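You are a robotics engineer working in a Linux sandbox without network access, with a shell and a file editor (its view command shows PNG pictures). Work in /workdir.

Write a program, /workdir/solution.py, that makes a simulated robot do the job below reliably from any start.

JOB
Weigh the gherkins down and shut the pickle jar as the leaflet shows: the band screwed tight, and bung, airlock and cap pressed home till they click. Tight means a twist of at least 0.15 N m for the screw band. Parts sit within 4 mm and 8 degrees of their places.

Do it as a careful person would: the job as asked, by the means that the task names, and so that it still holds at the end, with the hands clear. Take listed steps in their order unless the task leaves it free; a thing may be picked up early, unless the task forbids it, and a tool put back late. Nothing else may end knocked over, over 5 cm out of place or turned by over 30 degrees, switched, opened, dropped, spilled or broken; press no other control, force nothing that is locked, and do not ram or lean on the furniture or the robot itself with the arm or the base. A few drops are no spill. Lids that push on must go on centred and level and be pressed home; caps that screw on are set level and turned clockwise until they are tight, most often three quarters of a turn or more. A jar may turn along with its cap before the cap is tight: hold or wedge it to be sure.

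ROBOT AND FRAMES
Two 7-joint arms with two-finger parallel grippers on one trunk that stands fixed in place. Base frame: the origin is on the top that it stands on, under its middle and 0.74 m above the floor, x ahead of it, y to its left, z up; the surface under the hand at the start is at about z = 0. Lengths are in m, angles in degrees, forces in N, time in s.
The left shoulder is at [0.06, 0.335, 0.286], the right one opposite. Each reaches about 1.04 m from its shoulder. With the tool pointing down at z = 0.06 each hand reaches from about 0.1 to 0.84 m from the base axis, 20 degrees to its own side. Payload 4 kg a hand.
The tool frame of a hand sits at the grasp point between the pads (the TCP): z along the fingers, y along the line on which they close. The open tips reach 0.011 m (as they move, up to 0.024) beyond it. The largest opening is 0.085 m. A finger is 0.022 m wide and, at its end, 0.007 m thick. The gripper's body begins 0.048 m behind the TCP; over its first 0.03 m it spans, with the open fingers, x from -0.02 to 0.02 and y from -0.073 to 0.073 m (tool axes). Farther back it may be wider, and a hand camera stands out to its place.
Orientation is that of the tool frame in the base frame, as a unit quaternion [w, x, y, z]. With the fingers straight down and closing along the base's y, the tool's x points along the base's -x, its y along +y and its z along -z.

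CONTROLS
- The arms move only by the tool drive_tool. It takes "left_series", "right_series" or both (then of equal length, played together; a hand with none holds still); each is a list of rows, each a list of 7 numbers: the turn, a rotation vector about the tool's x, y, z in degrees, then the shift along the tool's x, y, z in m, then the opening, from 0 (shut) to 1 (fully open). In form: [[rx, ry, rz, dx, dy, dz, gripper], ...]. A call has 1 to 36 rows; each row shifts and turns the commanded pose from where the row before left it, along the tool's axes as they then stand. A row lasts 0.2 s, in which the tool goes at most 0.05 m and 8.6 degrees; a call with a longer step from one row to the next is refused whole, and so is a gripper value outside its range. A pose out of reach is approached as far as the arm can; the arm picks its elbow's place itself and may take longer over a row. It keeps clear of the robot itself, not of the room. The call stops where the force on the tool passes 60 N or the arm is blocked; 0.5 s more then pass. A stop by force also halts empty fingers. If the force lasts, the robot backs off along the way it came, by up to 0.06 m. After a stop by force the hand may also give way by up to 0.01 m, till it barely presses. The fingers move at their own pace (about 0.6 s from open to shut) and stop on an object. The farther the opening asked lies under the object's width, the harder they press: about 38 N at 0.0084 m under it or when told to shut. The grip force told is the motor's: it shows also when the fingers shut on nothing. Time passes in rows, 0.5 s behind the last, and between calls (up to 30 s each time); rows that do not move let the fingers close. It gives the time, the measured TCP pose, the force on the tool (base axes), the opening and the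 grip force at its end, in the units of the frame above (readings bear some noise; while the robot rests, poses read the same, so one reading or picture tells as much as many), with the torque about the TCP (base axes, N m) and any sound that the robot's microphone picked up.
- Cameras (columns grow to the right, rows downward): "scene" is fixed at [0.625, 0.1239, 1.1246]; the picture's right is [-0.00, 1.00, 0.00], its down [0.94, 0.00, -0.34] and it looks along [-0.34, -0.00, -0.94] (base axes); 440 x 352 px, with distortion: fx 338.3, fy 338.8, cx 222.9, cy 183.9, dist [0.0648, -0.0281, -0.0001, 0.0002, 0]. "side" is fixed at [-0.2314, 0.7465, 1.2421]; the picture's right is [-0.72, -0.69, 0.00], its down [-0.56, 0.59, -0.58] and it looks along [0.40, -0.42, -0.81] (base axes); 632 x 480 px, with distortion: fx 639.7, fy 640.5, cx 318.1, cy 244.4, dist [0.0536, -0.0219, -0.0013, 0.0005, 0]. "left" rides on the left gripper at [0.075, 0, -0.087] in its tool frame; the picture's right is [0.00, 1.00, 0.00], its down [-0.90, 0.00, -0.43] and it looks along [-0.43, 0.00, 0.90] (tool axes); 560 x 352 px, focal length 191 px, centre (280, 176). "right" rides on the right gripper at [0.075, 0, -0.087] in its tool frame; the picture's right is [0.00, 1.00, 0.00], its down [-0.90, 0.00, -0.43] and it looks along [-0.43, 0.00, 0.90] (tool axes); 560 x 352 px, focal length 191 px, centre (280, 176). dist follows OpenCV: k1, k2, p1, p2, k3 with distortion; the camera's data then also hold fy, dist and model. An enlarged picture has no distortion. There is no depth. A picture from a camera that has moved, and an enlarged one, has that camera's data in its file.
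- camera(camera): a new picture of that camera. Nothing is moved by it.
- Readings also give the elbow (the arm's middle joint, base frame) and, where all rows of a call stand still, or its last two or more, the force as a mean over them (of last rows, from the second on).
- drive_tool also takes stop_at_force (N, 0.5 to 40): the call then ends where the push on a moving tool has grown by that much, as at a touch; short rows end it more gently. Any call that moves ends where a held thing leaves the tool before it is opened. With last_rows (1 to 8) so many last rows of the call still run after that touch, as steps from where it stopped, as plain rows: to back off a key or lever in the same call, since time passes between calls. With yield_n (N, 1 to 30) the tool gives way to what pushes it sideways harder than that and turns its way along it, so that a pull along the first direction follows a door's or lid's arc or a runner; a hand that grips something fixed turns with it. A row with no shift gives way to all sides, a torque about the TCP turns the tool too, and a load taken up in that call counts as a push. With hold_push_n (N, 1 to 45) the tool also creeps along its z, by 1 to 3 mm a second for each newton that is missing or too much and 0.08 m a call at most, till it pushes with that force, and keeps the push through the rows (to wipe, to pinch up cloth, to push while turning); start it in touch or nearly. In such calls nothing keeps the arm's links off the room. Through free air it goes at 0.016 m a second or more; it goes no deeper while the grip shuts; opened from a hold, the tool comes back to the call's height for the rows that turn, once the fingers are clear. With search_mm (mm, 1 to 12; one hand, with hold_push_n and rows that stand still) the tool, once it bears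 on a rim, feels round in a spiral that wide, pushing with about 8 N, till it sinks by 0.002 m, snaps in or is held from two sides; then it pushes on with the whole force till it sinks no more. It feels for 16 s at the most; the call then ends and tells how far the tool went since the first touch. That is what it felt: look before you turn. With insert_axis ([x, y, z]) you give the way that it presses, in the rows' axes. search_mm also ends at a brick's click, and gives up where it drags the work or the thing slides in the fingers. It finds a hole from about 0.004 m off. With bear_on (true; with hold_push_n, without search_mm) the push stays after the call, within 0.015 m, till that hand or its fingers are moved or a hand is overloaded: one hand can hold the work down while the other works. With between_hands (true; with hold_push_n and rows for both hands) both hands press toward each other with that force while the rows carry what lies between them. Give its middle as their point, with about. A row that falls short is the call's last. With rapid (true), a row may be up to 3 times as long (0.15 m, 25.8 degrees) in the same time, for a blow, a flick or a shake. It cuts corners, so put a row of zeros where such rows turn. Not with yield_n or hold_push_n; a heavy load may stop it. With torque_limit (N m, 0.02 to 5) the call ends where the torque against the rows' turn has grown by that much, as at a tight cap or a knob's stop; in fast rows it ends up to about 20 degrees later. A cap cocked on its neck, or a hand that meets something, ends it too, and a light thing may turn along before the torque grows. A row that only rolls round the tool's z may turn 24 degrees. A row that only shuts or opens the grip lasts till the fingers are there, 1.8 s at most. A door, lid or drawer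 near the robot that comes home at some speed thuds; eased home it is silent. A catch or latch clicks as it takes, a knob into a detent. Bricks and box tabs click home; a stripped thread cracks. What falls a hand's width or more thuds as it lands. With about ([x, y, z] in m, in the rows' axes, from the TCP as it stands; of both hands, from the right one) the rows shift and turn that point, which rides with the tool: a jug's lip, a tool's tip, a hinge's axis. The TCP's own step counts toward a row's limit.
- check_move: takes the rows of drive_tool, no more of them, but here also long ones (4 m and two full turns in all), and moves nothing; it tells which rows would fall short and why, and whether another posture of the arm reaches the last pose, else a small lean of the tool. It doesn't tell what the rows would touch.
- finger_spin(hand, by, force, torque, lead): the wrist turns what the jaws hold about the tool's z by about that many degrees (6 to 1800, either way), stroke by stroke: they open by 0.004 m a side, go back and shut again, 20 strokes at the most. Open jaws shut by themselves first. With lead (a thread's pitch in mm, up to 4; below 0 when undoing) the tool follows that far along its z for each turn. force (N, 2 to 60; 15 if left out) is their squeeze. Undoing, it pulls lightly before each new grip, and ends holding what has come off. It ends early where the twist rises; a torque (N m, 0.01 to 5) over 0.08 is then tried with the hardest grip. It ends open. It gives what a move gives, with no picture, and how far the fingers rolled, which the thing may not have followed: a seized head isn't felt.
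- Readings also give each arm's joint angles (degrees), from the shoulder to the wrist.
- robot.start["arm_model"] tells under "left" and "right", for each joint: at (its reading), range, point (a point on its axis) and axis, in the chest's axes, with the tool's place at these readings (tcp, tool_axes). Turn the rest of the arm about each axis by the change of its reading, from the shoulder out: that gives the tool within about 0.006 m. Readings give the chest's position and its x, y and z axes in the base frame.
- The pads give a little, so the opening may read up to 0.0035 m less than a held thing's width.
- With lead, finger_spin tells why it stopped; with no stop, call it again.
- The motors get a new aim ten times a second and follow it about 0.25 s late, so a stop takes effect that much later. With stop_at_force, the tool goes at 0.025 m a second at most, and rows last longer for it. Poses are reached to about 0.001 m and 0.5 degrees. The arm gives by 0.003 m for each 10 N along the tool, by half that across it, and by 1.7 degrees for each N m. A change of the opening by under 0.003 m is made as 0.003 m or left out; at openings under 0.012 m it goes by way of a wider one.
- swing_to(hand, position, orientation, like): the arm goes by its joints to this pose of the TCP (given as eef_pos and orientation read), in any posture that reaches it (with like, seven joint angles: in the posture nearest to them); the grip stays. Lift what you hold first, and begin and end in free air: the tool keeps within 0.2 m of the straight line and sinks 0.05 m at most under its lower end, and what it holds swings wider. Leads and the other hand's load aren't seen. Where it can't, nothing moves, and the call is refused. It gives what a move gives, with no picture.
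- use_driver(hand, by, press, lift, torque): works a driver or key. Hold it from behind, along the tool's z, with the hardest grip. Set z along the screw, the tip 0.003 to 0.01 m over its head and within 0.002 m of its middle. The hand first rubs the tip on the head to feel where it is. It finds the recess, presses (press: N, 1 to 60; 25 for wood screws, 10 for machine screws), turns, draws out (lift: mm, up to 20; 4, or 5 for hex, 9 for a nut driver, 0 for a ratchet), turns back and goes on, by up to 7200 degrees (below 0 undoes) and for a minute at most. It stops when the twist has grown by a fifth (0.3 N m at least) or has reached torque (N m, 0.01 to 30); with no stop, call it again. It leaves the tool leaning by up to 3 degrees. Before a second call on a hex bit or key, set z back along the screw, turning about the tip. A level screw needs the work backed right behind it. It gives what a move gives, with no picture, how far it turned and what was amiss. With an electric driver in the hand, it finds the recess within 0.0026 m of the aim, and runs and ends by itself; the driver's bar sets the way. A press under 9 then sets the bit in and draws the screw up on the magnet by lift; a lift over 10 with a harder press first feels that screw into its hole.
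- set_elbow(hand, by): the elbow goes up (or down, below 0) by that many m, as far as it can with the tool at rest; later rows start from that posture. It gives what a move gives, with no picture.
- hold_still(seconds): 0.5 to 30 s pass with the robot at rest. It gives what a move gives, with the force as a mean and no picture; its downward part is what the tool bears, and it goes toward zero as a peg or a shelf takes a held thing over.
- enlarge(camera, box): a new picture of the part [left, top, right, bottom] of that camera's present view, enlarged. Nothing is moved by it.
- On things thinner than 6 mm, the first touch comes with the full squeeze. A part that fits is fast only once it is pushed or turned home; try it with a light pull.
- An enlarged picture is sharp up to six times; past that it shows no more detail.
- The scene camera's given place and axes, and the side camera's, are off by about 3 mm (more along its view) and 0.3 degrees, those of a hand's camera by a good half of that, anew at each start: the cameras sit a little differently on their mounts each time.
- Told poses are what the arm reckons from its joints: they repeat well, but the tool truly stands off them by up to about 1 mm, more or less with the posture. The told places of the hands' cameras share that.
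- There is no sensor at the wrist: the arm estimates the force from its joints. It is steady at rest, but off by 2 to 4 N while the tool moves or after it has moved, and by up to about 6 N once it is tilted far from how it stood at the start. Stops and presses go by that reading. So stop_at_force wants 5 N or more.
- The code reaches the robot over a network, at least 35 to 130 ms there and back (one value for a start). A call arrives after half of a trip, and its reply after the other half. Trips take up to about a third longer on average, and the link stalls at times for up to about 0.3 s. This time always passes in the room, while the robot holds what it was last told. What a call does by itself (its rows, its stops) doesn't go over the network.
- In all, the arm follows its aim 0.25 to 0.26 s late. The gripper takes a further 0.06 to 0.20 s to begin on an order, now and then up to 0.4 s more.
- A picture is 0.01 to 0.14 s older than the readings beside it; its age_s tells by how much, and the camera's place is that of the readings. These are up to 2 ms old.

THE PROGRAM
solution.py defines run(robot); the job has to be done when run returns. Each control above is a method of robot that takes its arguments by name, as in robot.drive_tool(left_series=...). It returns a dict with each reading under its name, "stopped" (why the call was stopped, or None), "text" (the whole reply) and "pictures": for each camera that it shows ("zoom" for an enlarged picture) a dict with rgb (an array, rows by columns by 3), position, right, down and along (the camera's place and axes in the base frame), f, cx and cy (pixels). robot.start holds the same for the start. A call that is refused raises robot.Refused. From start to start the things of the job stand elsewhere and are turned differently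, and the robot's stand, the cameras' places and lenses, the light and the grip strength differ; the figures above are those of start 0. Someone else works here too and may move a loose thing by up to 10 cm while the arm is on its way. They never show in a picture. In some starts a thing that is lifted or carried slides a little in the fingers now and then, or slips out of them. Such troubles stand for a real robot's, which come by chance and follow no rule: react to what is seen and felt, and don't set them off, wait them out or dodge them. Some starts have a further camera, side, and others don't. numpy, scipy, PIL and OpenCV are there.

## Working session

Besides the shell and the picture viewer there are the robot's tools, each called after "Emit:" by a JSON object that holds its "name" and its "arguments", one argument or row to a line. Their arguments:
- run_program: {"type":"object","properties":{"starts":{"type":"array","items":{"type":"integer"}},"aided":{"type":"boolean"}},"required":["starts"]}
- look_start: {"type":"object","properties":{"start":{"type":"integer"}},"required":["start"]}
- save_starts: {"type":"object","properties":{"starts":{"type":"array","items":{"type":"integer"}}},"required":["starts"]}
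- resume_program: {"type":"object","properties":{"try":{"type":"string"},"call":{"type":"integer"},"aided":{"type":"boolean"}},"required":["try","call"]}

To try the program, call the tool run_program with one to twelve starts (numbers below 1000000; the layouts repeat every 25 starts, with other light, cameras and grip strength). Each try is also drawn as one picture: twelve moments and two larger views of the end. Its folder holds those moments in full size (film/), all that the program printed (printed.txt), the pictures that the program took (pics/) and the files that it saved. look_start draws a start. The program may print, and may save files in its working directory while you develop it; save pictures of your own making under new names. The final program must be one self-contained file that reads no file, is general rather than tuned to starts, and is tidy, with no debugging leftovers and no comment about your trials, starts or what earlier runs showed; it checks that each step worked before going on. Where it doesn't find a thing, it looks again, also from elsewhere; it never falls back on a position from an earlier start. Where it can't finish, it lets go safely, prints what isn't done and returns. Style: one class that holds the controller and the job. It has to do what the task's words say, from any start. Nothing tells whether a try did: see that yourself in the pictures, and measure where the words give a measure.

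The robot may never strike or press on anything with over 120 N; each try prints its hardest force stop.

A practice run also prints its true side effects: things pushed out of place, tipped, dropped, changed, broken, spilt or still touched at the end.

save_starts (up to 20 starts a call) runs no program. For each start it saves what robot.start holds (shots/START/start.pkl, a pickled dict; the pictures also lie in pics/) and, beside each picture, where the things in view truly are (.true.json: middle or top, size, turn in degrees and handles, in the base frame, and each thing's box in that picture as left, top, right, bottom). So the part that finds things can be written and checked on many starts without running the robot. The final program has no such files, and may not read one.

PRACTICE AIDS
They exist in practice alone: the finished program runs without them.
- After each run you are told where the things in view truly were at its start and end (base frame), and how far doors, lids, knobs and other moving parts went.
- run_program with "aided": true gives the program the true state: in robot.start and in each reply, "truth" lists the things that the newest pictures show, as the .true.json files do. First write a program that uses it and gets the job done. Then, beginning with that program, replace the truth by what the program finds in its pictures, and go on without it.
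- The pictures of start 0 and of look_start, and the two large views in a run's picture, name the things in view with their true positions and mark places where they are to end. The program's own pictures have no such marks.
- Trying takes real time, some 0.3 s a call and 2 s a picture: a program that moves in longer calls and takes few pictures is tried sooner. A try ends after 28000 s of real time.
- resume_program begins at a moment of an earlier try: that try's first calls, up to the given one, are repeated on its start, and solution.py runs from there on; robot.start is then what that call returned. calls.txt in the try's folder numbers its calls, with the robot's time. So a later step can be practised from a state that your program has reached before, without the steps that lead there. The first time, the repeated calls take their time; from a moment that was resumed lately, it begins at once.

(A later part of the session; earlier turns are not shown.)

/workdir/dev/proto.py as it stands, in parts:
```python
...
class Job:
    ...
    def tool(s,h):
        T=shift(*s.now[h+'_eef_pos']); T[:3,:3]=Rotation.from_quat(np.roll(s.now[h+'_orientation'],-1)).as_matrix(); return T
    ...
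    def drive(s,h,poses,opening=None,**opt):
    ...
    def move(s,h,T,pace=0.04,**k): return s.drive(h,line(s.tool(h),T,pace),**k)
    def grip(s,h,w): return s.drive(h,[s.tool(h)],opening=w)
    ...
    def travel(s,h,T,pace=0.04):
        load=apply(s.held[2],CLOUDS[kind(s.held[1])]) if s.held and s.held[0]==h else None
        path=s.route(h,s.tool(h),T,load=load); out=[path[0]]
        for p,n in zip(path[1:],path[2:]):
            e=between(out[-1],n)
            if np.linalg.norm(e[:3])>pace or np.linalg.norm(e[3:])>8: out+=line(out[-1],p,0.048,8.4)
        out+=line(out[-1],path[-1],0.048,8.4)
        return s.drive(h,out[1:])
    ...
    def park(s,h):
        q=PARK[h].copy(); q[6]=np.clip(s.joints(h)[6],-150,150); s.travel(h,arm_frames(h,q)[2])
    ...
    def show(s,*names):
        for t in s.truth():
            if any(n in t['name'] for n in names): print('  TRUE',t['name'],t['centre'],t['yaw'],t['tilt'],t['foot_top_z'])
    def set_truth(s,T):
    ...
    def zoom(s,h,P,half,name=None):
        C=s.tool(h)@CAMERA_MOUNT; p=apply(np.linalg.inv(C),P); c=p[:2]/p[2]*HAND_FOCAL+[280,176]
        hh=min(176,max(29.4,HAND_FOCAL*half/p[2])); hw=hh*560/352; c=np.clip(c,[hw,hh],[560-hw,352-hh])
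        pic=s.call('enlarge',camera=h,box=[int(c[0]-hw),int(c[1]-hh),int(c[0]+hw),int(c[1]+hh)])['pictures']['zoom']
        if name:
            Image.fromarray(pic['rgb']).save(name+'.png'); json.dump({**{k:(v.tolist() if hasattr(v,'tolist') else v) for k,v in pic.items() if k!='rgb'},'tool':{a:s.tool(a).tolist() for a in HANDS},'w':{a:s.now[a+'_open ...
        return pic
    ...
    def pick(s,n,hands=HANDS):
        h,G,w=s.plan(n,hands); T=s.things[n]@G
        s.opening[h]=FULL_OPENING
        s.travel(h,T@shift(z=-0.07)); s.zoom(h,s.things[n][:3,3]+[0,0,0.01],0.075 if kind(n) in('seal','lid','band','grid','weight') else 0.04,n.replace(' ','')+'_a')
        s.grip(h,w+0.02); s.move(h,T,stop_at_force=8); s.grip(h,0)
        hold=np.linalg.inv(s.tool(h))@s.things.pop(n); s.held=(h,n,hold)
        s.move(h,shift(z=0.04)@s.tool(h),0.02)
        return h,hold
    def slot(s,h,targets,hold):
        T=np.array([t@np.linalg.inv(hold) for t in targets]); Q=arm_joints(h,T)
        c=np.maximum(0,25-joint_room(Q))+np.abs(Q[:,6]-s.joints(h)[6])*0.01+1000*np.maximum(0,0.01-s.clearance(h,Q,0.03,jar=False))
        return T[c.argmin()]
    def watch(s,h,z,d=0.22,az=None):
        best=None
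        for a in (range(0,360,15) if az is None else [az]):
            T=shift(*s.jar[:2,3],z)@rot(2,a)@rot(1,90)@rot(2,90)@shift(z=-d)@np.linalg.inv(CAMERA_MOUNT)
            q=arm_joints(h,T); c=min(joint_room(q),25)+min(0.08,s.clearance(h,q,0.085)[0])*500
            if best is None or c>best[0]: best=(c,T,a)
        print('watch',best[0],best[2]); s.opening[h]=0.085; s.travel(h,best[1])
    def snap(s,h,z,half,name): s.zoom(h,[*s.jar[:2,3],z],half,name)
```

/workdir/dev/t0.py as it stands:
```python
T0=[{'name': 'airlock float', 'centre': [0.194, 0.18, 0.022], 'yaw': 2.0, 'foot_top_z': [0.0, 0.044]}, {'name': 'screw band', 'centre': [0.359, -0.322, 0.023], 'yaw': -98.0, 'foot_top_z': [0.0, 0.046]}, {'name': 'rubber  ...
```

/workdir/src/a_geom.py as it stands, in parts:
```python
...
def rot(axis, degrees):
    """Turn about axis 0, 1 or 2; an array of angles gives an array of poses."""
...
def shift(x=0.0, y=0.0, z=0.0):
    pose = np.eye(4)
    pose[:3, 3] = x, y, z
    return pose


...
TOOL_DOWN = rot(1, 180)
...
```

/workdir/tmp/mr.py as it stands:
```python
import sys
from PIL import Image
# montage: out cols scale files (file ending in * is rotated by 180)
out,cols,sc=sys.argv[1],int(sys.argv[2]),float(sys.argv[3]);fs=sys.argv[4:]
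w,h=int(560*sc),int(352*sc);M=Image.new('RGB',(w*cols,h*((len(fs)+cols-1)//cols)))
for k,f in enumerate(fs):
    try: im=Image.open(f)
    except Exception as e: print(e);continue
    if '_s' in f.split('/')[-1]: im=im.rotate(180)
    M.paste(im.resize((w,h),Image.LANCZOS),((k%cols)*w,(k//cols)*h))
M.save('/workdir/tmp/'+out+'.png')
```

Emit:
{"name": "resume_program", "arguments": {
  "try": "013_start0",
  "call": 204,
  "aided": true
}}

```text
start 0: the program crashed; ended at 318 s after 15 calls; force stops 0; side effects: pj bung is still touched; picture: runs/015_start0/film.png
truly, at the start (base frame, m): pressing grid middle [0.203, 0.29, 0.018], turned 108.0 degrees; marble weight middle [0.522, 0.323, 0.016], turned -157.0 degrees; marble weight middle [0.287, 0.504, 0.016], turned 6.0 degrees; rubber seal middle [0.162, -0.144, 0.002], turned 178.0 degrees; jar lid middle [0.479, -0.124, 0.013], turned 178.0 degrees; airlock float middle [0.194, 0.18, 0.022], turned 2.0 degrees; screw band middle [0.359, -0.322, 0.023], turned -98.0 degrees; rubber bung middle [0.485, 0.158, 0.011], turned -22.0 degrees; airlock cup middle [0.392, 0.485, 0.018], turned -101.0 degrees; airlock cap middle [0.184, 0.085, 0.012], turned -88.0 degrees; pickle jar middle [0.34, 0.1, 0.088], turned -90.0 degrees; seal holder middle [0.285, -0.07, 0.006], turned -45.0 degrees; leaflet middle [0.68, -0.001, 0.133], turned -94.0 degrees; airlock holder middle [0.43, 0.27, 0.01], turned -90.0 degrees
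truly, at the end (base frame, m): pressing grid middle [0.341, 0.097, 0.144], turned 65.0 degrees; marble weight middle [0.336, 0.069, 0.146], turned -100.0 degrees; marble weight middle [0.346, 0.127, 0.146], turned 80.0 degrees; jar lid middle [0.34, 0.099, 0.18], turned 155.0 degrees; airlock float middle [0.194, 0.18, 0.022], turned 2.0 degrees; screw band middle [0.341, 0.099, 0.181], turned 26.0 degrees; rubber bung middle [0.34, 0.099, 0.192], turned -36.0 degrees; airlock cup middle [0.392, 0.485, 0.018], turned -101.0 degrees; airlock cap middle [0.184, 0.085, 0.012], turned -88.0 degrees; pickle jar middle [0.341, 0.099, 0.088], turned -99.0 degrees; seal holder middle [0.285, -0.07, 0.006], turned -45.0 degrees; airlock holder middle [0.43, 0.27, 0.01], turned -90.0 degrees; leaflet middle [0.68, -0.001, 0.133], turned -94.0 degrees
  308s left at [0.3406 0.099  0.2197] err [ 0.4 -0.4  1.2] 0.0 F [-0.9, 0.2, 1.1] M [-0.17, -0.27, 0.05] w 0.0279 38.0 [-32.  14.  -9. 108.   2.  58.   4.] 
  TRUE rubber bung [0.341, 0.099, 0.192] -46.0 1 [0.181, 0.203]
  310s left at [0.3403 0.0992 0.2257] err [ 0.1 -0.2 -0.3] 0.0 F [-0.7, 0.3, -1.2] M [0.05, -0.19, -0.08] w 0.0279 38.0 [-32.  13.  -9. 108.   2.  59.   4.] 
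  TRUE rubber bung [0.341, 0.099, 0.198] -46.0 1 [0.187, 0.209]
  311s left at [0.3404 0.0994 0.2192] err [ 0.2 -0.   0.7] 0.0 F [-1.6, 0.0, 2.4] M [0.18, -0.36, -0.06] w 0.0279 37.6 [-32.  14.  -9. 109.   2.  58.   3.] 
  TRUE rubber bung [0.341, 0.099, 0.192] -46.0 1 [0.18, 0.203]
  312s left at [0.3399 0.0998 0.2185] err [-0.5  0.4 -0.7] 0.2 F [-1.6, -0.3, 0.3] M [0.19, -0.34, 0.05] w 0.04 0.1 [-32.  14.  -9. 109.   2.  58.   3.] 
  314s left at [0.3399 0.1    0.2451] err [-0.3  0.6  0.1] 0.2 F [0.4, 0.8, -1.3] M [-0.05, -0.19, 0.04] w 0.04 0.2 [-31.  12.  -9. 106.   2.  63.   4.] 
  315s left at [0.3399 0.1    0.2449] err [ 0.   0.  -0.2] 0.0 F [0.2, 0.6, -1.5] M [-0.03, -0.22, 0.04] w 0.0 30.5 [-31.  12.  -9. 106.   2.  63.   4.] 
  TRUE rubber bung [0.341, 0.099, 0.191] -46.0 0 [0.18, 0.202]
   > drive_tool ['heard: snap', "stopped in row 12 (left hand): the force on the tool changed by as much as was asked; the commanded pose now lies on the row's line, as far along as the tool got"]
  318s left at [0.3398 0.0994 0.2265] err [-0.4  0.   6.5] 0.2 F [-0.8, 0.1, 2.9] M [0.02, -0.13, 0.03] w 0.0 30.5 [-31.  13.  -9. 108.   2.  59.   3.] stopped in row 12 (left hand): the force on the tool changed by as much as was asked; the commanded pose now lies on the row's line, as far along as the tool got
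Traceback (most recent call last):
  File "solution.py", line 380, in run
    j.move(h,z(0.22),0.002,stop_at_force=6); j.snap('right',0.2,0.04,'b_s1')
                                             ~~~~~~^^^^^^^^^^^^^^^^^^^^^^^^^
  File "solution.py", line 369, in snap
    def snap(s,h,z,half,name): s.zoom(h,[*s.jar[:2,3],z],half,name)
                                          ^^^^^
AttributeError: 'Job' object has no attribute 'jar'
```

```bash
cd /workdir; cut -c1-150 runs/015_start0/printed.txt | head -24
```

```text
  308s left at [0.3406 0.099  0.2197] err [ 0.4 -0.4  1.2] 0.0 F [-0.9, 0.2, 1.1] M [-0.17, -0.27, 0.05] w 0.0279 38.0 [-32.  14.  -9. 108.   2.  58. 
  TRUE rubber bung [0.341, 0.099, 0.192] -46.0 1 [0.181, 0.203]
  310s left at [0.3403 0.0992 0.2257] err [ 0.1 -0.2 -0.3] 0.0 F [-0.7, 0.3, -1.2] M [0.05, -0.19, -0.08] w 0.0279 38.0 [-32.  13.  -9. 108.   2.  59.
  TRUE rubber bung [0.341, 0.099, 0.198] -46.0 1 [0.187, 0.209]
  311s left at [0.3404 0.0994 0.2192] err [ 0.2 -0.   0.7] 0.0 F [-1.6, 0.0, 2.4] M [0.18, -0.36, -0.06] w 0.0279 37.6 [-32.  14.  -9. 109.   2.  58. 
  TRUE rubber bung [0.341, 0.099, 0.192] -46.0 1 [0.18, 0.203]
  312s left at [0.3399 0.0998 0.2185] err [-0.5  0.4 -0.7] 0.2 F [-1.6, -0.3, 0.3] M [0.19, -0.34, 0.05] w 0.04 0.1 [-32.  14.  -9. 109.   2.  58.   3
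  314s left at [0.3399 0.1    0.2451] err [-0.3  0.6  0.1] 0.2 F [0.4, 0.8, -1.3] M [-0.05, -0.19, 0.04] w 0.04 0.2 [-31.  12.  -9. 106.   2.  63.   4
  315s left at [0.3399 0.1    0.2449] err [ 0.   0.  -0.2] 0.0 F [0.2, 0.6, -1.5] M [-0.03, -0.22, 0.04] w 0.0 30.5 [-31.  12.  -9. 106.   2.  63.   4
  TRUE rubber bung [0.341, 0.099, 0.191] -46.0 0 [0.18, 0.202]
   > drive_tool ['heard: snap', "stopped in row 12 (left hand): the force on the tool changed by as much as was asked; the commanded pose now lies on 
  318s left at [0.3398 0.0994 0.2265] err [-0.4  0.   6.5] 0.2 F [-0.8, 0.1, 2.9] M [0.02, -0.13, 0.03] w 0.0 30.5 [-31.  13.  -9. 108.   2.  59.   3.
Traceback (most recent call last):
  File "solution.py", line 380, in run
    j.move(h,z(0.22),0.002,stop_at_force=6); j.snap('right',0.2,0.04,'b_s1')
                                             ~~~~~~^^^^^^^^^^^^^^^^^^^^^^^^^
  File "solution.py", line 369, in snap
    def snap(s,h,z,half,name): s.zoom(h,[*s.jar[:2,3],z],half,name)
                                          ^^^^^
AttributeError: 'Job' object has no attribute 'jar'
```

```bash
cd /workdir; tail -4 runs/015_start0/calls.txt; cat > dev/p5.py <<'E'
def run(robot):
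    j=Job(robot); j.set_truth(T0); j.things.pop('band'); j.things.pop('bung'); j.top=0.21;  h='left'; j.opening[h]=0
    j.jar[:2,3]=[0.3405,0.0992]
    A=j.tool(h)
    def z(v):
        T=A.copy(); T[2,3]=v; return T
    j.snap('right',0.2,0.04,'b_s1')
    for f in(15,30):
        r=j.drive(h,[j.tool(h)]*8,hold_push_n=f); j.show('bung')
    j.move(h,z(0.26),0.01);j.grip(h,0.04); j.move(h,z(0.24),0.01); j.move(h,z(0.2195),0.004,stop_at_force=6); j.grip(h,0)
    for v in (0.221,0.223,0.225):
        j.move(h,z(v),0.002); j.show('bung')
    j.grip(h,0.04);j.move(h,z(0.28),0.02); j.opening[h]=0.085
    j.park('right'); j.park(h)
    h,hold=j.pick('cup',['left']); o='right'
    j.zoom(h,(j.tool(h)@hold@shift(z=0.03))[:3,3],0.05,'cup_h0')
    print(j.tool(h)@hold); j.show('cup')
    T=j.slot(h,[j.jar@shift(z=0.19)@rot(2,a) for a in range(0,360,15)],hold); j.travel(h,shift(z=0.035)@T)
    j.watch(o,0.235,0.2); j.snap(o,0.24,0.055,'cup_s1'); j.zoom(h,(j.tool(h)@hold@shift(z=0.02))[:3,3],0.05,'cup_h'); j.show('cup')
E
cat src/a_geom.py src/b_parts.py dev/proto.py dev/t0.py dev/p5.py > solution.py
```

```text
216 314.9 s drive_tool
217 315.1 s camera
218 315.2 s camera
219 318.1 s drive_tool
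```

Emit:
{"name": "resume_program", "arguments": {
  "try": "015_start0",
  "call": 219,
  "aided": true
}}

```text
start 0: the program ran to its end; ended at 369 s after 40 calls; force stops 0; side effects: pj airlock is still touched; picture: runs/016_start0/film.png
truly, at the start (base frame, m): pressing grid middle [0.203, 0.29, 0.018], turned 108.0 degrees; marble weight middle [0.522, 0.323, 0.016], turned -157.0 degrees; marble weight middle [0.287, 0.504, 0.016], turned 6.0 degrees; rubber seal middle [0.162, -0.144, 0.002], turned 178.0 degrees; jar lid middle [0.479, -0.124, 0.013], turned 178.0 degrees; airlock float middle [0.194, 0.18, 0.022], turned 2.0 degrees; screw band middle [0.359, -0.322, 0.023], turned -98.0 degrees; rubber bung middle [0.485, 0.158, 0.011], turned -22.0 degrees; airlock cup middle [0.392, 0.485, 0.018], turned -101.0 degrees; airlock cap middle [0.184, 0.085, 0.012], turned -88.0 degrees; pickle jar middle [0.34, 0.1, 0.088], turned -90.0 degrees; seal holder middle [0.285, -0.07, 0.006], turned -45.0 degrees; leaflet middle [0.68, -0.001, 0.133], turned -94.0 degrees; airlock holder middle [0.43, 0.27, 0.01], turned -90.0 degrees
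truly, at the end (base frame, m): pressing grid middle [0.338, 0.098, 0.144], turned 61.0 degrees; marble weight middle [0.331, 0.071, 0.146], turned -103.0 degrees; marble weight middle [0.345, 0.129, 0.146], turned 77.0 degrees; jar lid middle [0.337, 0.1, 0.18], turned 152.0 degrees; airlock float middle [0.194, 0.18, 0.022], turned 2.0 degrees; screw band middle [0.338, 0.1, 0.181], turned 23.0 degrees; rubber bung middle [0.338, 0.1, 0.195], turned -34.0 degrees; airlock cup middle [0.34, 0.1, 0.257], turned -168.0 degrees; airlock cap middle [0.184, 0.085, 0.012], turned -88.0 degrees; pickle jar middle [0.338, 0.1, 0.088], turned -103.0 degrees; seal holder middle [0.285, -0.07, 0.006], turned -45.0 degrees; airlock holder middle [0.43, 0.27, 0.01], turned -90.0 degrees; leaflet middle [0.68, -0.001, 0.133], turned -94.0 degrees
 [-3.2, -2.5, -12.8] M [0.08, 0.06, -0.06] w 0.0275 38.7 [-31.  13. -10. 108.   2.  59.   3.] 
  TRUE rubber bung [0.338, 0.1, 0.195] -34.0 1 [0.184, 0.206]
  335s left at [0.3371 0.1007 0.2231] err [-0.2 -0.2  0.3] 0.0 F [0.4, -0.1, 0.3] M [0.11, -0.09, -0.03] w 0.04 0.0 [-31.  13. -10. 108.   2.  59.   3.] 
  336s left at [0.342  0.0998 0.2877] err [2.3 0.2 7.7] 1.0 F [0.1, 0.6, 0.1] M [-0.17, -0.14, 0.01] w 0.04 0.1 [-31.   9. -10. 101.   2.  70.   4.] 
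  route right (np.float64(-0.003189531052426694), 0)
  340s right at [ 0.2414 -0.42    0.4379] err [-0.4 -0.2  0.4] 0.2 F [-0.3, 0.0, 0.0] M [0.1, 0.09, 0.08] w 0.0851 0.0 [  8. -17. -22.  95.  -6. 101.  46.] 
  route left (np.float64(-0.04664720670707832), 0)
  344s left at [0.242  0.4208 0.4369] err [ 0.2  1.  -0.6] 0.5 F [-0.4, -0.7, 0.3] M [0.35, -0.19, -0.07] w 0.0851 0.0 [  1. -16.  17.  95.   4. 100.  -4.] 
plan cup left 6.4 [ 44.  36.   0. 136. -96.  22. -19.] tilt 24 0.020740612714384245
  route left (np.float64(-0.036772719002527945), 0)
  350s left at [0.3566 0.5007 0.0945] err [-1.1  1.5 -1. ] 0.5 F [0.3, 0.2, -0.3] M [0.17, -0.03, -0.05] w 0.0851 0.1 [ 21.  27.  40. 136. -72.  43. -38.] 
  351s left at [0.3571 0.5006 0.0947] err [ 0.5 -0.1  0.2] 0.1 F [0.9, 0.2, -0.3] M [0.18, 0.03, -0.07] w 0.0563 0.0 [ 20.  27.  40. 136. -72.  43. -38.] 
  355s left at [0.3839 0.4884 0.0313] err [-0.1  0.1 -0.2] 0.4 F [-0.6, 0.2, 1.0] M [0.18, -0.23, -0.09] w 0.0563 0.1 [ 21.  40.  33. 136. -92.  42. -23.] 
  356s left at [0.3839 0.4885 0.0316] err [0.  0.1 0.3] 0.0 F [-0.1, 0.3, 1.2] M [0.14, -0.13, -0.09] w 0.0341 38.2 [ 21.  40.  33. 136. -92.  42. -23.] 
  357s left at [0.3843 0.4884 0.0724] err [ 0.4 -0.1  0.8] 0.4 F [0.8, 0.4, -0.5] M [-0.04, -0.05, -0.2] w 0.0341 37.7 [ 18.  32.  35. 136. -80.  41. -35.] 
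[[-0.0937 -0.3797 -0.9203  0.421 ]
 [ 0.0446 -0.9251  0.3771  0.4733]
 [-0.9946 -0.0057  0.1037  0.0561]
 [ 0.      0.      0.      1.    ]]
  TRUE airlock cup [0.391, 0.486, 0.059] -104.0 84 [0.027, 0.09]
  route left (np.float64(-0.002), 0.35)
  364s left at [0.3309 0.0911 0.2656] err [-1.1  0.6 -0.5] 0.3 F [0.3, -1.6, 1.3] M [-0.16, 0.0, 0.09] w 0.0341 37.4 [ -82.   31.    4.  105.   45.   88. -143.] 
watch 12.968768679381892 105
  route right (np.float64(-0.0002550862005734067), 0)
  368s right at [0.364  0.0132 0.2633] err [ 0.6 -0.5 -1.6] 0.2 F [0.3, -2.5, -0.4] M [0.4, 0.1, 0.06] w 0.0851 0.1 [ 22.  29. -14. 117.  74.  78.  35.] 
  TRUE airlock cup [0.34, 0.1, 0.257] -168.0 1 [0.226, 0.288]
```

```bash
cd /workdir; cut -c1-150 runs/016_start0/printed.txt | head -24;  python tmp/mr.py m 2 1 runs/016_start0/{b_s1,cup_a,cup_h0,cup_h,cup_s1}.png
```

```text
  321s left at [0.3398 0.0996 0.2264] err [ 0.1  0.  -0.1] 0.0 F [-2.9, 2.0, 13.0] M [0.07, -0.08, 0.08] w 0.0 28.1 [-32.  13.  -9. 108.   2.  59.   3
  TRUE rubber bung [0.34, 0.099, 0.192] -36.0 0 [0.181, 0.203]
  323s left at [0.3399 0.0996 0.2262] err [ 0.1  0.  -0.2] 0.1 F [-6.3, 4.7, 30.5] M [0.21, 0.08, 0.1] w 0.0 27.4 [-32.  13.  -9. 108.   2.  59.   3.]
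  TRUE rubber bung [0.341, 0.098, 0.191] -36.0 0 [0.18, 0.203]
  325s left at [0.3402 0.0996 0.2478] err [  0.5   0.  -12.2] 0.0 F [-0.7, 0.2, 0.3] M [-0.02, -0.16, -0.05] w 0.0 30.6 [-31.  12. -10. 105.   2.  63.
  326s left at [0.3404 0.0994 0.2479] err [ 0.2 -0.2  0.1] 0.4 F [-0.1, 0.3, 0.5] M [-0.07, -0.06, -0.04] w 0.04 0.0 [-31.  12. -10. 105.   2.  64.   
  327s left at [0.3391 0.0997 0.2396] err [-0.6  0.1 -0.4] 0.1 F [-0.3, 1.0, 0.3] M [-0.13, -0.07, 0.15] w 0.04 0.0 [-31.  12. -10. 106.   2.  62.   3
  329s left at [0.3402 0.0996 0.2192] err [ 0.5  0.  -0.3] 0.1 F [0.0, -0.3, 1.3] M [0.08, -0.19, 0.07] w 0.04 0.1 [-31.  14. -10. 109.   3.  58.   3.
  330s left at [0.3397 0.099  0.2192] err [-0.5 -0.6  0. ] 0.2 F [-1.6, -1.6, 1.6] M [0.09, 0.06, 0.07] w 0.0275 37.4 [-31.  14. -10. 109.   2.  58.  
  331s left at [0.3398 0.0991 0.2192] err [ 0.1 -0.5 -1.8] 0.2 F [-1.1, -3.3, -3.2] M [0.06, 0.06, 0.09] w 0.0275 38.2 [-31.  14. -10. 109.   2.  58. 
  TRUE rubber bung [0.341, 0.098, 0.191] -35.0 0 [0.18, 0.202]
  332s left at [0.3392 0.0997 0.2198] err [-0.5  0.1 -3.2] 0.4 F [1.8, -4.7, -12.2] M [0.13, 0.03, 0.07] w 0.0275 38.1 [-31.  14. -10. 108.   2.  58. 
  TRUE rubber bung [0.34, 0.099, 0.192] -35.0 0 [0.181, 0.203]
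  333s left at [0.3373 0.1009 0.2228] err [-2.4  1.3 -2.2] 0.8 F [-3.2, -2.5, -12.8] M [0.08, 0.06, -0.06] w 0.0275 38.7 [-31.  13. -10. 108.   2.  59
  TRUE rubber bung [0.338, 0.1, 0.195] -34.0 1 [0.184, 0.206]
  335s left at [0.3371 0.1007 0.2231] err [-0.2 -0.2  0.3] 0.0 F [0.4, -0.1, 0.3] M [0.11, -0.09, -0.03] w 0.04 0.0 [-31.  13. -10. 108.   2.  59.   3
  336s left at [0.342  0.0998 0.2877] err [2.3 0.2 7.7] 1.0 F [0.1, 0.6, 0.1] M [-0.17, -0.14, 0.01] w 0.04 0.1 [-31.   9. -10. 101.   2.  70.   4.] 
  route right (np.float64(-0.003189531052426694), 0)
  340s right at [ 0.2414 -0.42    0.4379] err [-0.4 -0.2  0.4] 0.2 F [-0.3, 0.0, 0.0] M [0.1, 0.09, 0.08] w 0.0851 0.0 [  8. -17. -22.  95.  -6. 101. 
  route left (np.float64(-0.04664720670707832), 0)
  344s left at [0.242  0.4208 0.4369] err [ 0.2  1.  -0.6] 0.5 F [-0.4, -0.7, 0.3] M [0.35, -0.19, -0.07] w 0.0851 0.0 [  1. -16.  17.  95.   4. 100. 
plan cup left 6.4 [ 44.  36.   0. 136. -96.  22. -19.] tilt 24 0.020740612714384245
  route left (np.float64(-0.036772719002527945), 0)
  350s left at [0.3566 0.5007 0.0945] err [-1.1  1.5 -1. ] 0.5 F [0.3, 0.2, -0.3] M [0.17, -0.03, -0.05] w 0.0851 0.1 [ 21.  27.  40. 136. -72.  43. -
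```

View /workdir/tmp/m.png

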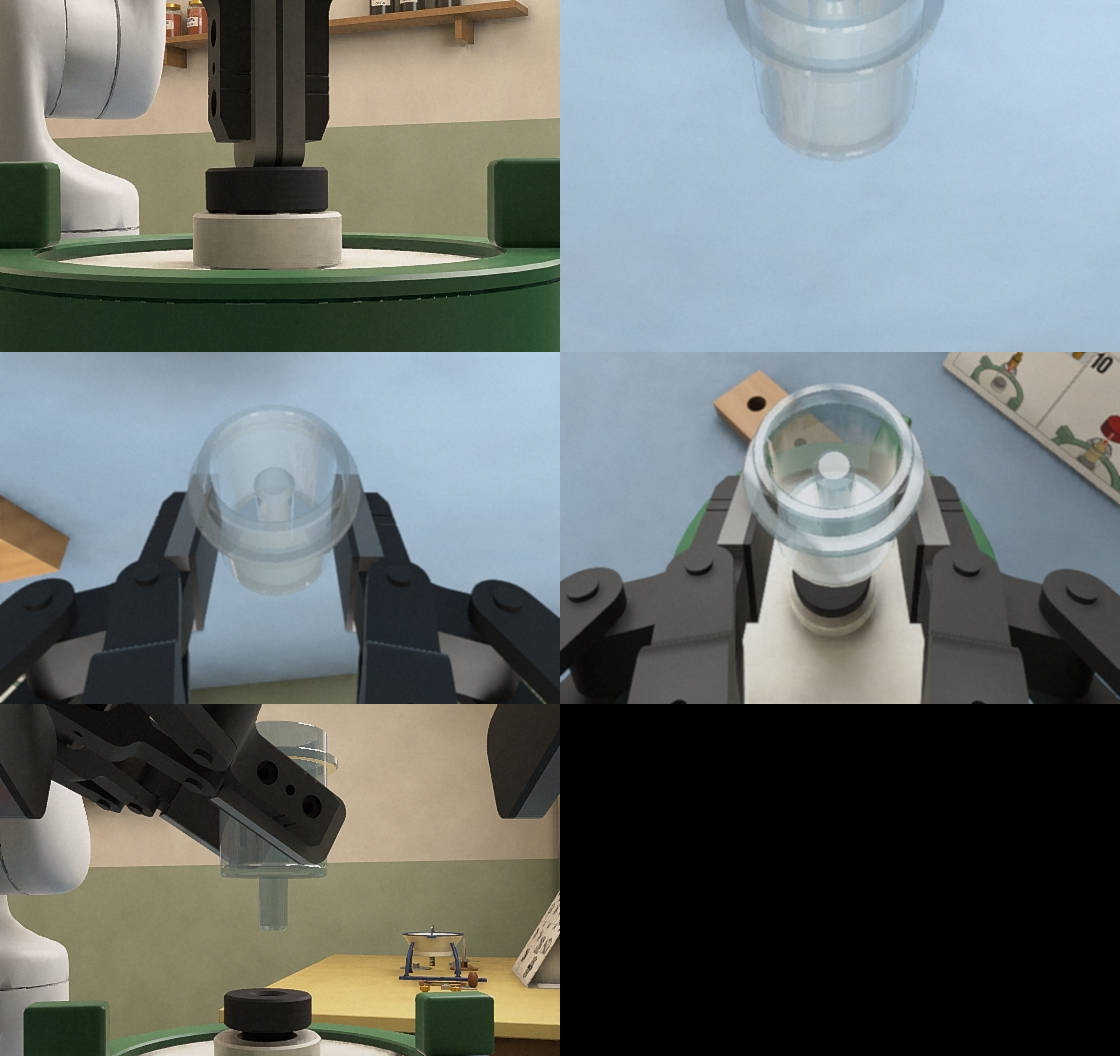

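```bash
cd /workdir; tail -2 runs/016_start0/calls.txt; cat > dev/p5.py <<'E'
def run(robot):
    j=Job(robot); j.set_truth(T0); [j.things.pop(n) for n in('band','bung','cup')]; j.top=0.21;  h='left'; o='right'; j.opening[h]=0
    j.jar[:2,3]=[0.338,0.100]
    A=shift(-0.002,0,0)@j.tool(h)
    j.move(h,shift(z=-0.015)@A,0.005)
    j.move(h,shift(z=-0.045)@A,0.002,stop_at_force=6); j.show('cup','bung'); j.snap(o,0.225,0.055,'cup_s2')
    for f in(10,20):
        B=j.tool(h); j.drive(h,[B]*8,hold_push_n=f,insert_axis=(B[:3,:3].T@[0,0,-1]).tolist()); j.show('cup','bung')
    j.snap(o,0.225,0.055,'cup_s3')
    j.grip(h,0.06); j.move(h,shift(z=0.03)@j.tool(h)@shift(z=-0.06),0.02); j.snap(o,0.225,0.045,'cup_s4'); j.show('cup','bung'); j.top=0.255
    T=j.slot(h,[j.jar@shift(z=0.31)@rot(2,a)@TOOL_DOWN for a in range(0,360,15)],np.eye(4)); j.travel(h,T)
    j.zoom(h,[0.338,0.1,0.24],0.04,'cup_e')
E
cat src/a_geom.py src/b_parts.py dev/proto.py dev/t0.py dev/p5.py > solution.py
```

```text
258 368.6 s camera
259 368.7 s camera
```

Emit:
{"name": "resume_program", "arguments": {
  "try": "016_start0",
  "call": 259,
  "aided": true
}}

```text
start 0: the program ran to its end; ended at 385 s after 19 calls; force stops 0; side effects: none; picture: runs/017_start0/film.png
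truly, at the start (base frame, m): pressing grid middle [0.203, 0.29, 0.018], turned 108.0 degrees; marble weight middle [0.522, 0.323, 0.016], turned -157.0 degrees; marble weight middle [0.287, 0.504, 0.016], turned 6.0 degrees; rubber seal middle [0.162, -0.144, 0.002], turned 178.0 degrees; jar lid middle [0.479, -0.124, 0.013], turned 178.0 degrees; airlock float middle [0.194, 0.18, 0.022], turned 2.0 degrees; screw band middle [0.359, -0.322, 0.023], turned -98.0 degrees; rubber bung middle [0.485, 0.158, 0.011], turned -22.0 degrees; airlock cup middle [0.392, 0.485, 0.018], turned -101.0 degrees; airlock cap middle [0.184, 0.085, 0.012], turned -88.0 degrees; pickle jar middle [0.34, 0.1, 0.088], turned -90.0 degrees; seal holder middle [0.285, -0.07, 0.006], turned -45.0 degrees; leaflet middle [0.68, -0.001, 0.133], turned -94.0 degrees; airlock holder middle [0.43, 0.27, 0.01], turned -90.0 degrees
truly, at the end (base frame, m): pressing grid middle [0.338, 0.098, 0.144], turned 61.0 degrees; marble weight middle [0.331, 0.071, 0.146], turned -103.0 degrees; jar lid middle [0.337, 0.1, 0.18], turned 152.0 degrees; airlock float middle [0.194, 0.18, 0.022], turned 2.0 degrees; screw band middle [0.338, 0.1, 0.181], turned 23.0 degrees; rubber bung middle [0.338, 0.101, 0.195], turned -33.0 degrees; airlock cup middle [0.339, 0.103, 0.221], turned -155.0 degrees; airlock cap middle [0.184, 0.085, 0.012], turned -88.0 degrees; pickle jar middle [0.338, 0.1, 0.088], turned -103.0 degrees; seal holder middle [0.285, -0.07, 0.006], turned -45.0 degrees; airlock holder middle [0.43, 0.27, 0.01], turned -90.0 degrees; leaflet middle [0.68, -0.001, 0.133], turned -94.0 degrees
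  370s left at [0.3291 0.0908 0.2511] err [0.3 0.  0.4] 0.5 F [0.7, -1.1, 3.6] M [-0.51, 0.01, 0.21] w 0.0341 37.6 [ -82.   32.    4.  106.   44.   86. -145.] 
   > drive_tool ["stopped in row 4 (left hand): the force on the tool changed by as much as was asked (hand on the other arm); the commanded pose now lies on the row's line, as far along as the tool got"]
  372s left at [0.3299 0.0914 0.2485] err [ 1.1  0.6 27.8] 0.8 F [-0.1, -0.9, 1.5] M [-0.25, -0.15, 0.21] w 0.0341 37.8 [ -82.   33.    4.  106.   44.   86. -145.] stopped in row 4 (left hand): the force on the tool changed by as much as was asked (hand on the other arm); the commanded pose now lies on the row's line, as far along as the tool got
  TRUE rubber bung [0.338, 0.1, 0.195] -34.0 1 [0.184, 0.206]
  TRUE airlock cup [0.339, 0.1, 0.24] -167.0 1 [0.208, 0.271]
  374s left at [0.3299 0.0916 0.2437] err [ 0.   0.2 -4.8] 0.7 F [1.3, -0.3, 7.3] M [-0.83, 0.1, 0.3] w 0.0341 37.9 [ -82.   33.    4.  106.   44.   85. -146.] 
  TRUE rubber bung [0.338, 0.1, 0.195] -34.0 1 [0.184, 0.206]
  TRUE airlock cup [0.339, 0.101, 0.235] -167.0 2 [0.203, 0.267]
  377s left at [0.3301 0.0919 0.2302] err [  0.2   0.3 -13.5] 0.5 F [2.5, 0.0, 13.6] M [-1.13, 0.45, 0.48] w 0.0341 37.6 [ -81.   34.    4.  106.   44.   83. -147.] 
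  TRUE rubber bung [0.338, 0.1, 0.195] -34.0 2 [0.183, 0.206]
  TRUE airlock cup [0.339, 0.101, 0.221] -167.0 2 [0.189, 0.253]
  380s left at [0.3313 0.0933 0.2311] err [1.2 1.4 0.9] 2.5 F [1.2, 0.5, 1.4] M [-0.34, -0.05, 0.23] w 0.0605 0.0 [ -80.   33.    4.  106.   43.   83. -146.] 
  382s left at [0.2935 0.0537 0.2886] err [-3.7 -2.7 -5.2] 0.8 F [0.1, -1.2, -0.1] M [-0.13, 0.04, 0.13] w 0.0607 0.1 [ -85.   31.    3.   96.   40.   95. -142.] 
  TRUE rubber bung [0.338, 0.1, 0.195] -33.0 2 [0.183, 0.206]
  TRUE airlock cup [0.339, 0.101, 0.221] -165.0 2 [0.189, 0.253]
  route left (np.float64(-0.0020000000000000018), 0)
  385s left at [0.3388 0.1005 0.3106] err [0.8 0.5 0.6] 0.3 F [-1.2, 0.7, -0.6] M [-0.04, -0.33, 0.08] w 0.0607 0.1 [ -50.    8.   12.   98.   -2.   75. -127.]
```

```bash
cd /workdir; cut -c1-150 runs/017_start0/printed.txt | head -12;  python tmp/mr.py m 2 1 runs/017_start0/{cup_s2,cup_s3,cup_s4,cup_e}.png
```

```text
  370s left at [0.3291 0.0908 0.2511] err [0.3 0.  0.4] 0.5 F [0.7, -1.1, 3.6] M [-0.51, 0.01, 0.21] w 0.0341 37.6 [ -82.   32.    4.  106.   44.   86
   > drive_tool ["stopped in row 4 (left hand): the force on the tool changed by as much as was asked (hand on the other arm); the commanded pose now 
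  372s left at [0.3299 0.0914 0.2485] err [ 1.1  0.6 27.8] 0.8 F [-0.1, -0.9, 1.5] M [-0.25, -0.15, 0.21] w 0.0341 37.8 [ -82.   33.    4.  106.   44.
  TRUE rubber bung [0.338, 0.1, 0.195] -34.0 1 [0.184, 0.206]
  TRUE airlock cup [0.339, 0.1, 0.24] -167.0 1 [0.208, 0.271]
  374s left at [0.3299 0.0916 0.2437] err [ 0.   0.2 -4.8] 0.7 F [1.3, -0.3, 7.3] M [-0.83, 0.1, 0.3] w 0.0341 37.9 [ -82.   33.    4.  106.   44.   8
  TRUE rubber bung [0.338, 0.1, 0.195] -34.0 1 [0.184, 0.206]
  TRUE airlock cup [0.339, 0.101, 0.235] -167.0 2 [0.203, 0.267]
  377s left at [0.3301 0.0919 0.2302] err [  0.2   0.3 -13.5] 0.5 F [2.5, 0.0, 13.6] M [-1.13, 0.45, 0.48] w 0.0341 37.6 [ -81.   34.    4.  106.   44
  TRUE rubber bung [0.338, 0.1, 0.195] -34.0 2 [0.183, 0.206]
  TRUE airlock cup [0.339, 0.101, 0.221] -167.0 2 [0.189, 0.253]
  380s left at [0.3313 0.0933 0.2311] err [1.2 1.4 0.9] 2.5 F [1.2, 0.5, 1.4] M [-0.34, -0.05, 0.23] w 0.0605 0.0 [ -80.   33.    4.  106.   43.   83.
```

View /workdir/tmp/m.png

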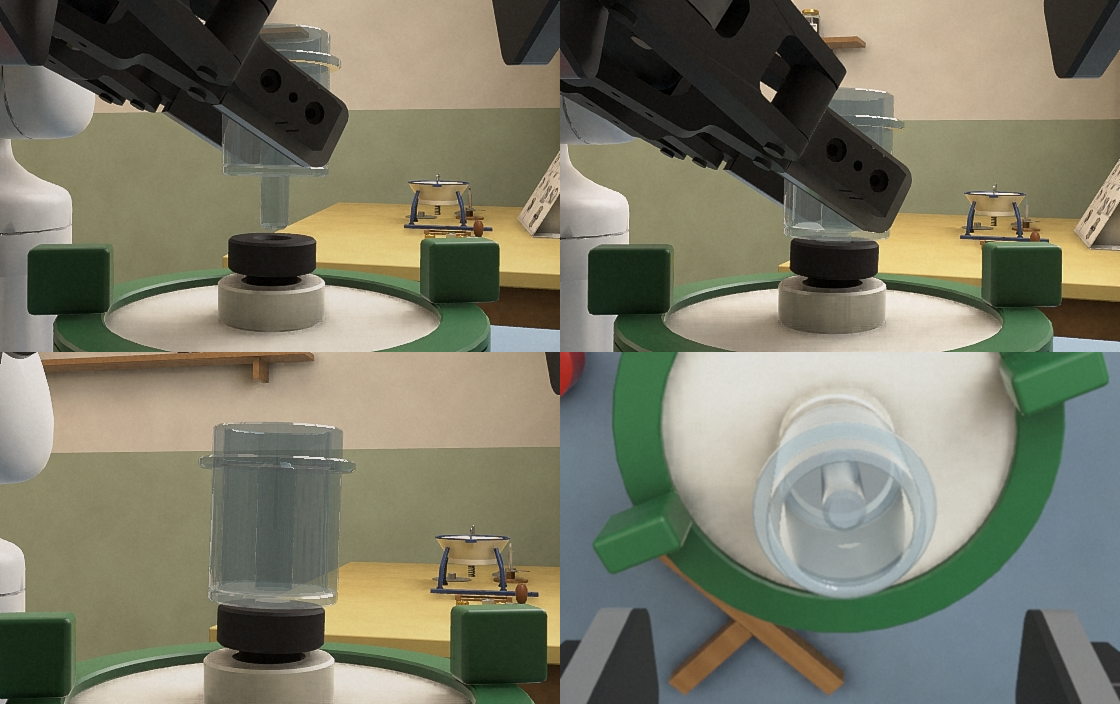

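```bash
cd /workdir; tail -1 runs/017_start0/calls.txt; cat > dev/p5.py <<'E'
def run(robot):
    j=Job(robot); j.set_truth(T0); [j.things.pop(n) for n in('band','bung','cup')]; j.top=0.255;  h='left'; o='right'
    j.jar[:2,3]=[0.338,0.101]
    j.move(o,j.tool(o)@shift(z=-0.07))
    A=j.tool(h); A[:2,3]=0.339,0.102
    j.drive(h,[A],opening=0.026)
    j.move(h,shift(z=-0.05)@A,0.002,stop_at_force=6); j.show('cup','bung'); j.snap(o,0.225,0.055,'cup_s2')
    for f in(10,20,30):
        B=j.tool(h); j.drive(h,[B]*8,hold_push_n=f); j.show('cup','bung')
    j.move(h,shift(z=0.06)@j.tool(h)); j.snap(o,0.225,0.04,'cup_s3')
    j.jar[:2,3]=[0.338,0.1005]
    ring=lambda z:[j.jar@shift(z=z)@rot(2,a) for a in range(0,360,15)]
    j.park(o); j.park(h)
    for n,z,hover in(('float',0.203,0.06),('cap',0.236,0.03)):
        h,hold=j.pick(n,['left']); T=j.slot(h,ring(z),hold); j.travel(h,shift(z=hover)@T)
        zc=(j.tool(h)@hold)[2,3]+0.015
        j.watch(o,0.24,0.27); j.snap(o,zc-0.01,0.045,n+'_s1'); j.zoom(h,(j.tool(h)@hold)[:3,3],0.04,n+'_h'); j.show(n)
        j.move(h,shift(z=-0.006)@T,0.002,stop_at_force=6); j.snap(o,0.235,0.04,n+'_s2'); j.show(n,'cup')
        j.grip(h,j.now[h+'_opening']+0.008); j.held=None
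        j.move(h,shift(z=0.04)@j.tool(h),0.02); j.zoom(h,j.jar[:3,3]+[0,0,0.24],0.04,n+'_e'); j.snap(o,0.235,0.04,n+'_s3');j.show(n)
        if n=='float': j.park(o); j.park(h)
    j.grip(h,0); j.move(h,shift(z=-0.05)@j.tool(h),0.002,stop_at_force=6); j.show('cap')
    for f in(10,20,30):
        B=j.tool(h); j.drive(h,[B]*8,hold_push_n=f); j.show('cap')
    j.move(h,shift(z=0.06)@j.tool(h)); j.snap(o,0.235,0.04,'cap_s4'); j.show('cap','float','cup','bung')
E
cat src/a_geom.py src/b_parts.py dev/proto.py dev/t0.py dev/p5.py > solution.py
```

```text
278 385.1 s enlarge
```

Emit:
{"name": "resume_program", "arguments": {
  "try": "017_start0",
  "call": 278,
  "aided": true
}}

```text
start 0: the program ran to its end; ended at 488 s after 83 calls; force stops 0; side effects: none; picture: runs/018_start0/film.png
truly, at the start (base frame, m): pressing grid middle [0.203, 0.29, 0.018], turned 108.0 degrees; marble weight middle [0.522, 0.323, 0.016], turned -157.0 degrees; marble weight middle [0.287, 0.504, 0.016], turned 6.0 degrees; rubber seal middle [0.162, -0.144, 0.002], turned 178.0 degrees; jar lid middle [0.479, -0.124, 0.013], turned 178.0 degrees; airlock float middle [0.194, 0.18, 0.022], turned 2.0 degrees; screw band middle [0.359, -0.322, 0.023], turned -98.0 degrees; rubber bung middle [0.485, 0.158, 0.011], turned -22.0 degrees; airlock cup middle [0.392, 0.485, 0.018], turned -101.0 degrees; airlock cap middle [0.184, 0.085, 0.012], turned -88.0 degrees; pickle jar middle [0.34, 0.1, 0.088], turned -90.0 degrees; seal holder middle [0.285, -0.07, 0.006], turned -45.0 degrees; leaflet middle [0.68, -0.001, 0.133], turned -94.0 degrees; airlock holder middle [0.43, 0.27, 0.01], turned -90.0 degrees
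truly, at the end (base frame, m): pressing grid middle [0.338, 0.098, 0.144], turned 61.0 degrees; marble weight middle [0.331, 0.071, 0.146], turned -103.0 degrees; marble weight middle [0.345, 0.129, 0.146], turned 77.0 degrees; jar lid middle [0.338, 0.1, 0.18], turned 152.0 degrees; airlock float middle [0.338, 0.099, 0.235], turned 15.0 degrees; screw band middle [0.338, 0.1, 0.181], turned 23.0 degrees; rubber bung middle [0.338, 0.1, 0.192], turned -32.0 degrees; airlock cup middle [0.338, 0.1, 0.217], turned -155.0 degrees; airlock cap middle [0.338, 0.1, 0.251], turned -60.0 degrees; pickle jar middle [0.338, 0.1, 0.088], turned -103.0 degrees; seal holder middle [0.285, -0.07, 0.006], turned -45.0 degrees; leaflet middle [0.68, -0.001, 0.133], turned -94.0 degrees; airlock holder middle [0.43, 0.27, 0.01], turned -90.0 degrees
 the force on the tool changed by as much as was asked; the commanded pose now lies on the row's line, as far along as the tool got
  TRUE airlock cup [0.338, 0.1, 0.217] -156.0 0 [0.186, 0.248]
  TRUE airlock cap [0.338, 0.1, 0.252] -60.0 0 [0.241, 0.264]
  TRUE airlock cap [0.338, 0.1, 0.253] -60.0 0 [0.241, 0.264]
  472s left at [0.3412 0.097  0.2695] err [-0.2  0.3  0. ] 0.0 F [-1.0, -0.1, 1.4] M [0.04, -0.15, -0.03] w 0.0488 0.0 [-50.  17.  14.  94.  -3.  79.   9.] 
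  473s left at [0.3409 0.0975 0.3101] err [-0.3  0.5  0.6] 0.2 F [-1.4, 0.4, 0.1] M [0.09, -0.21, -0.12] w 0.0488 0.0 [-50.  16.  13.  89.  -2.  86.   9.] 
  TRUE airlock cap [0.338, 0.1, 0.252] -60.0 0 [0.241, 0.264]
  475s left at [0.3409 0.0975 0.3092] err [ 0.   0.  -0.9] 0.1 F [-1.5, 0.3, 0.1] M [-0.01, -0.24, -0.05] w 0.0 28.7 [-50.  16.  13.  89.  -2.  86.   9.] 
   > drive_tool ["stopped in row 13 (left hand): the force on the tool changed by as much as was asked; the commanded pose now lies on the row's line, as far along as the tool got"]
  479s left at [0.3418 0.0964 0.289 ] err [ 0.9 -1.1 29.8] 0.1 F [-0.6, 0.3, 1.5] M [-0.01, -0.1, 0.08] w 0.0 27.8 [-50.  17.  13.  91.  -2.  82.   9.] stopped in row 13 (left hand): the force on the tool changed by as much as was asked; the commanded pose now lies on the row's line, as far along as the tool got
  TRUE airlock cap [0.339, 0.1, 0.252] -60.0 1 [0.24, 0.264]
  481s left at [0.342  0.0964 0.2873] err [ 0.2  0.  -1.7] 0.5 F [0.3, -0.4, 10.8] M [-0.19, -0.14, 0.0] w 0.0 28.0 [-50.  16.  13.  92.  -2.  82.   9.] 
  TRUE airlock cap [0.338, 0.1, 0.252] -60.0 3 [0.239, 0.265]
   > drive_tool ['heard: snap']
  484s left at [0.3416 0.0962 0.2871] err [-0.4 -0.2 -0.2] 0.5 F [-0.4, -0.2, 21.0] M [-0.17, -0.2, 0.05] w 0.0 28.3 [-50.  16.  13.  92.  -2.  81.   9.] 
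  TRUE airlock cap [0.338, 0.1, 0.251] -60.0 1 [0.239, 0.263]
  486s left at [0.3416 0.0961 0.2869] err [ 0.  -0.1 -0.2] 0.5 F [-0.2, -0.9, 30.0] M [-0.22, -0.32, 0.05] w 0.0 27.8 [-50.  16.  13.  93.  -2.  80.   9.] 
  TRUE airlock cap [0.339, 0.099, 0.251] -60.0 2 [0.239, 0.263]
  488s left at [0.3408 0.0974 0.332 ] err [ -0.8   1.3 -14.9] 1.3 F [-0.5, 0.2, -0.2] M [-0.08, -0.15, -0.1] w 0.0 28.8 [-49.  15.  12.  86.  -2.  90.   8.] 
  TRUE airlock float [0.338, 0.099, 0.235] 15.0 0 [0.213, 0.257]
  TRUE rubber bung [0.338, 0.1, 0.192] -32.0 0 [0.18, 0.203]
  TRUE airlock cup [0.338, 0.1, 0.217] -155.0 0 [0.185, 0.248]
  TRUE airlock cap [0.338, 0.1, 0.251] -60.0 0 [0.239, 0.263]
```

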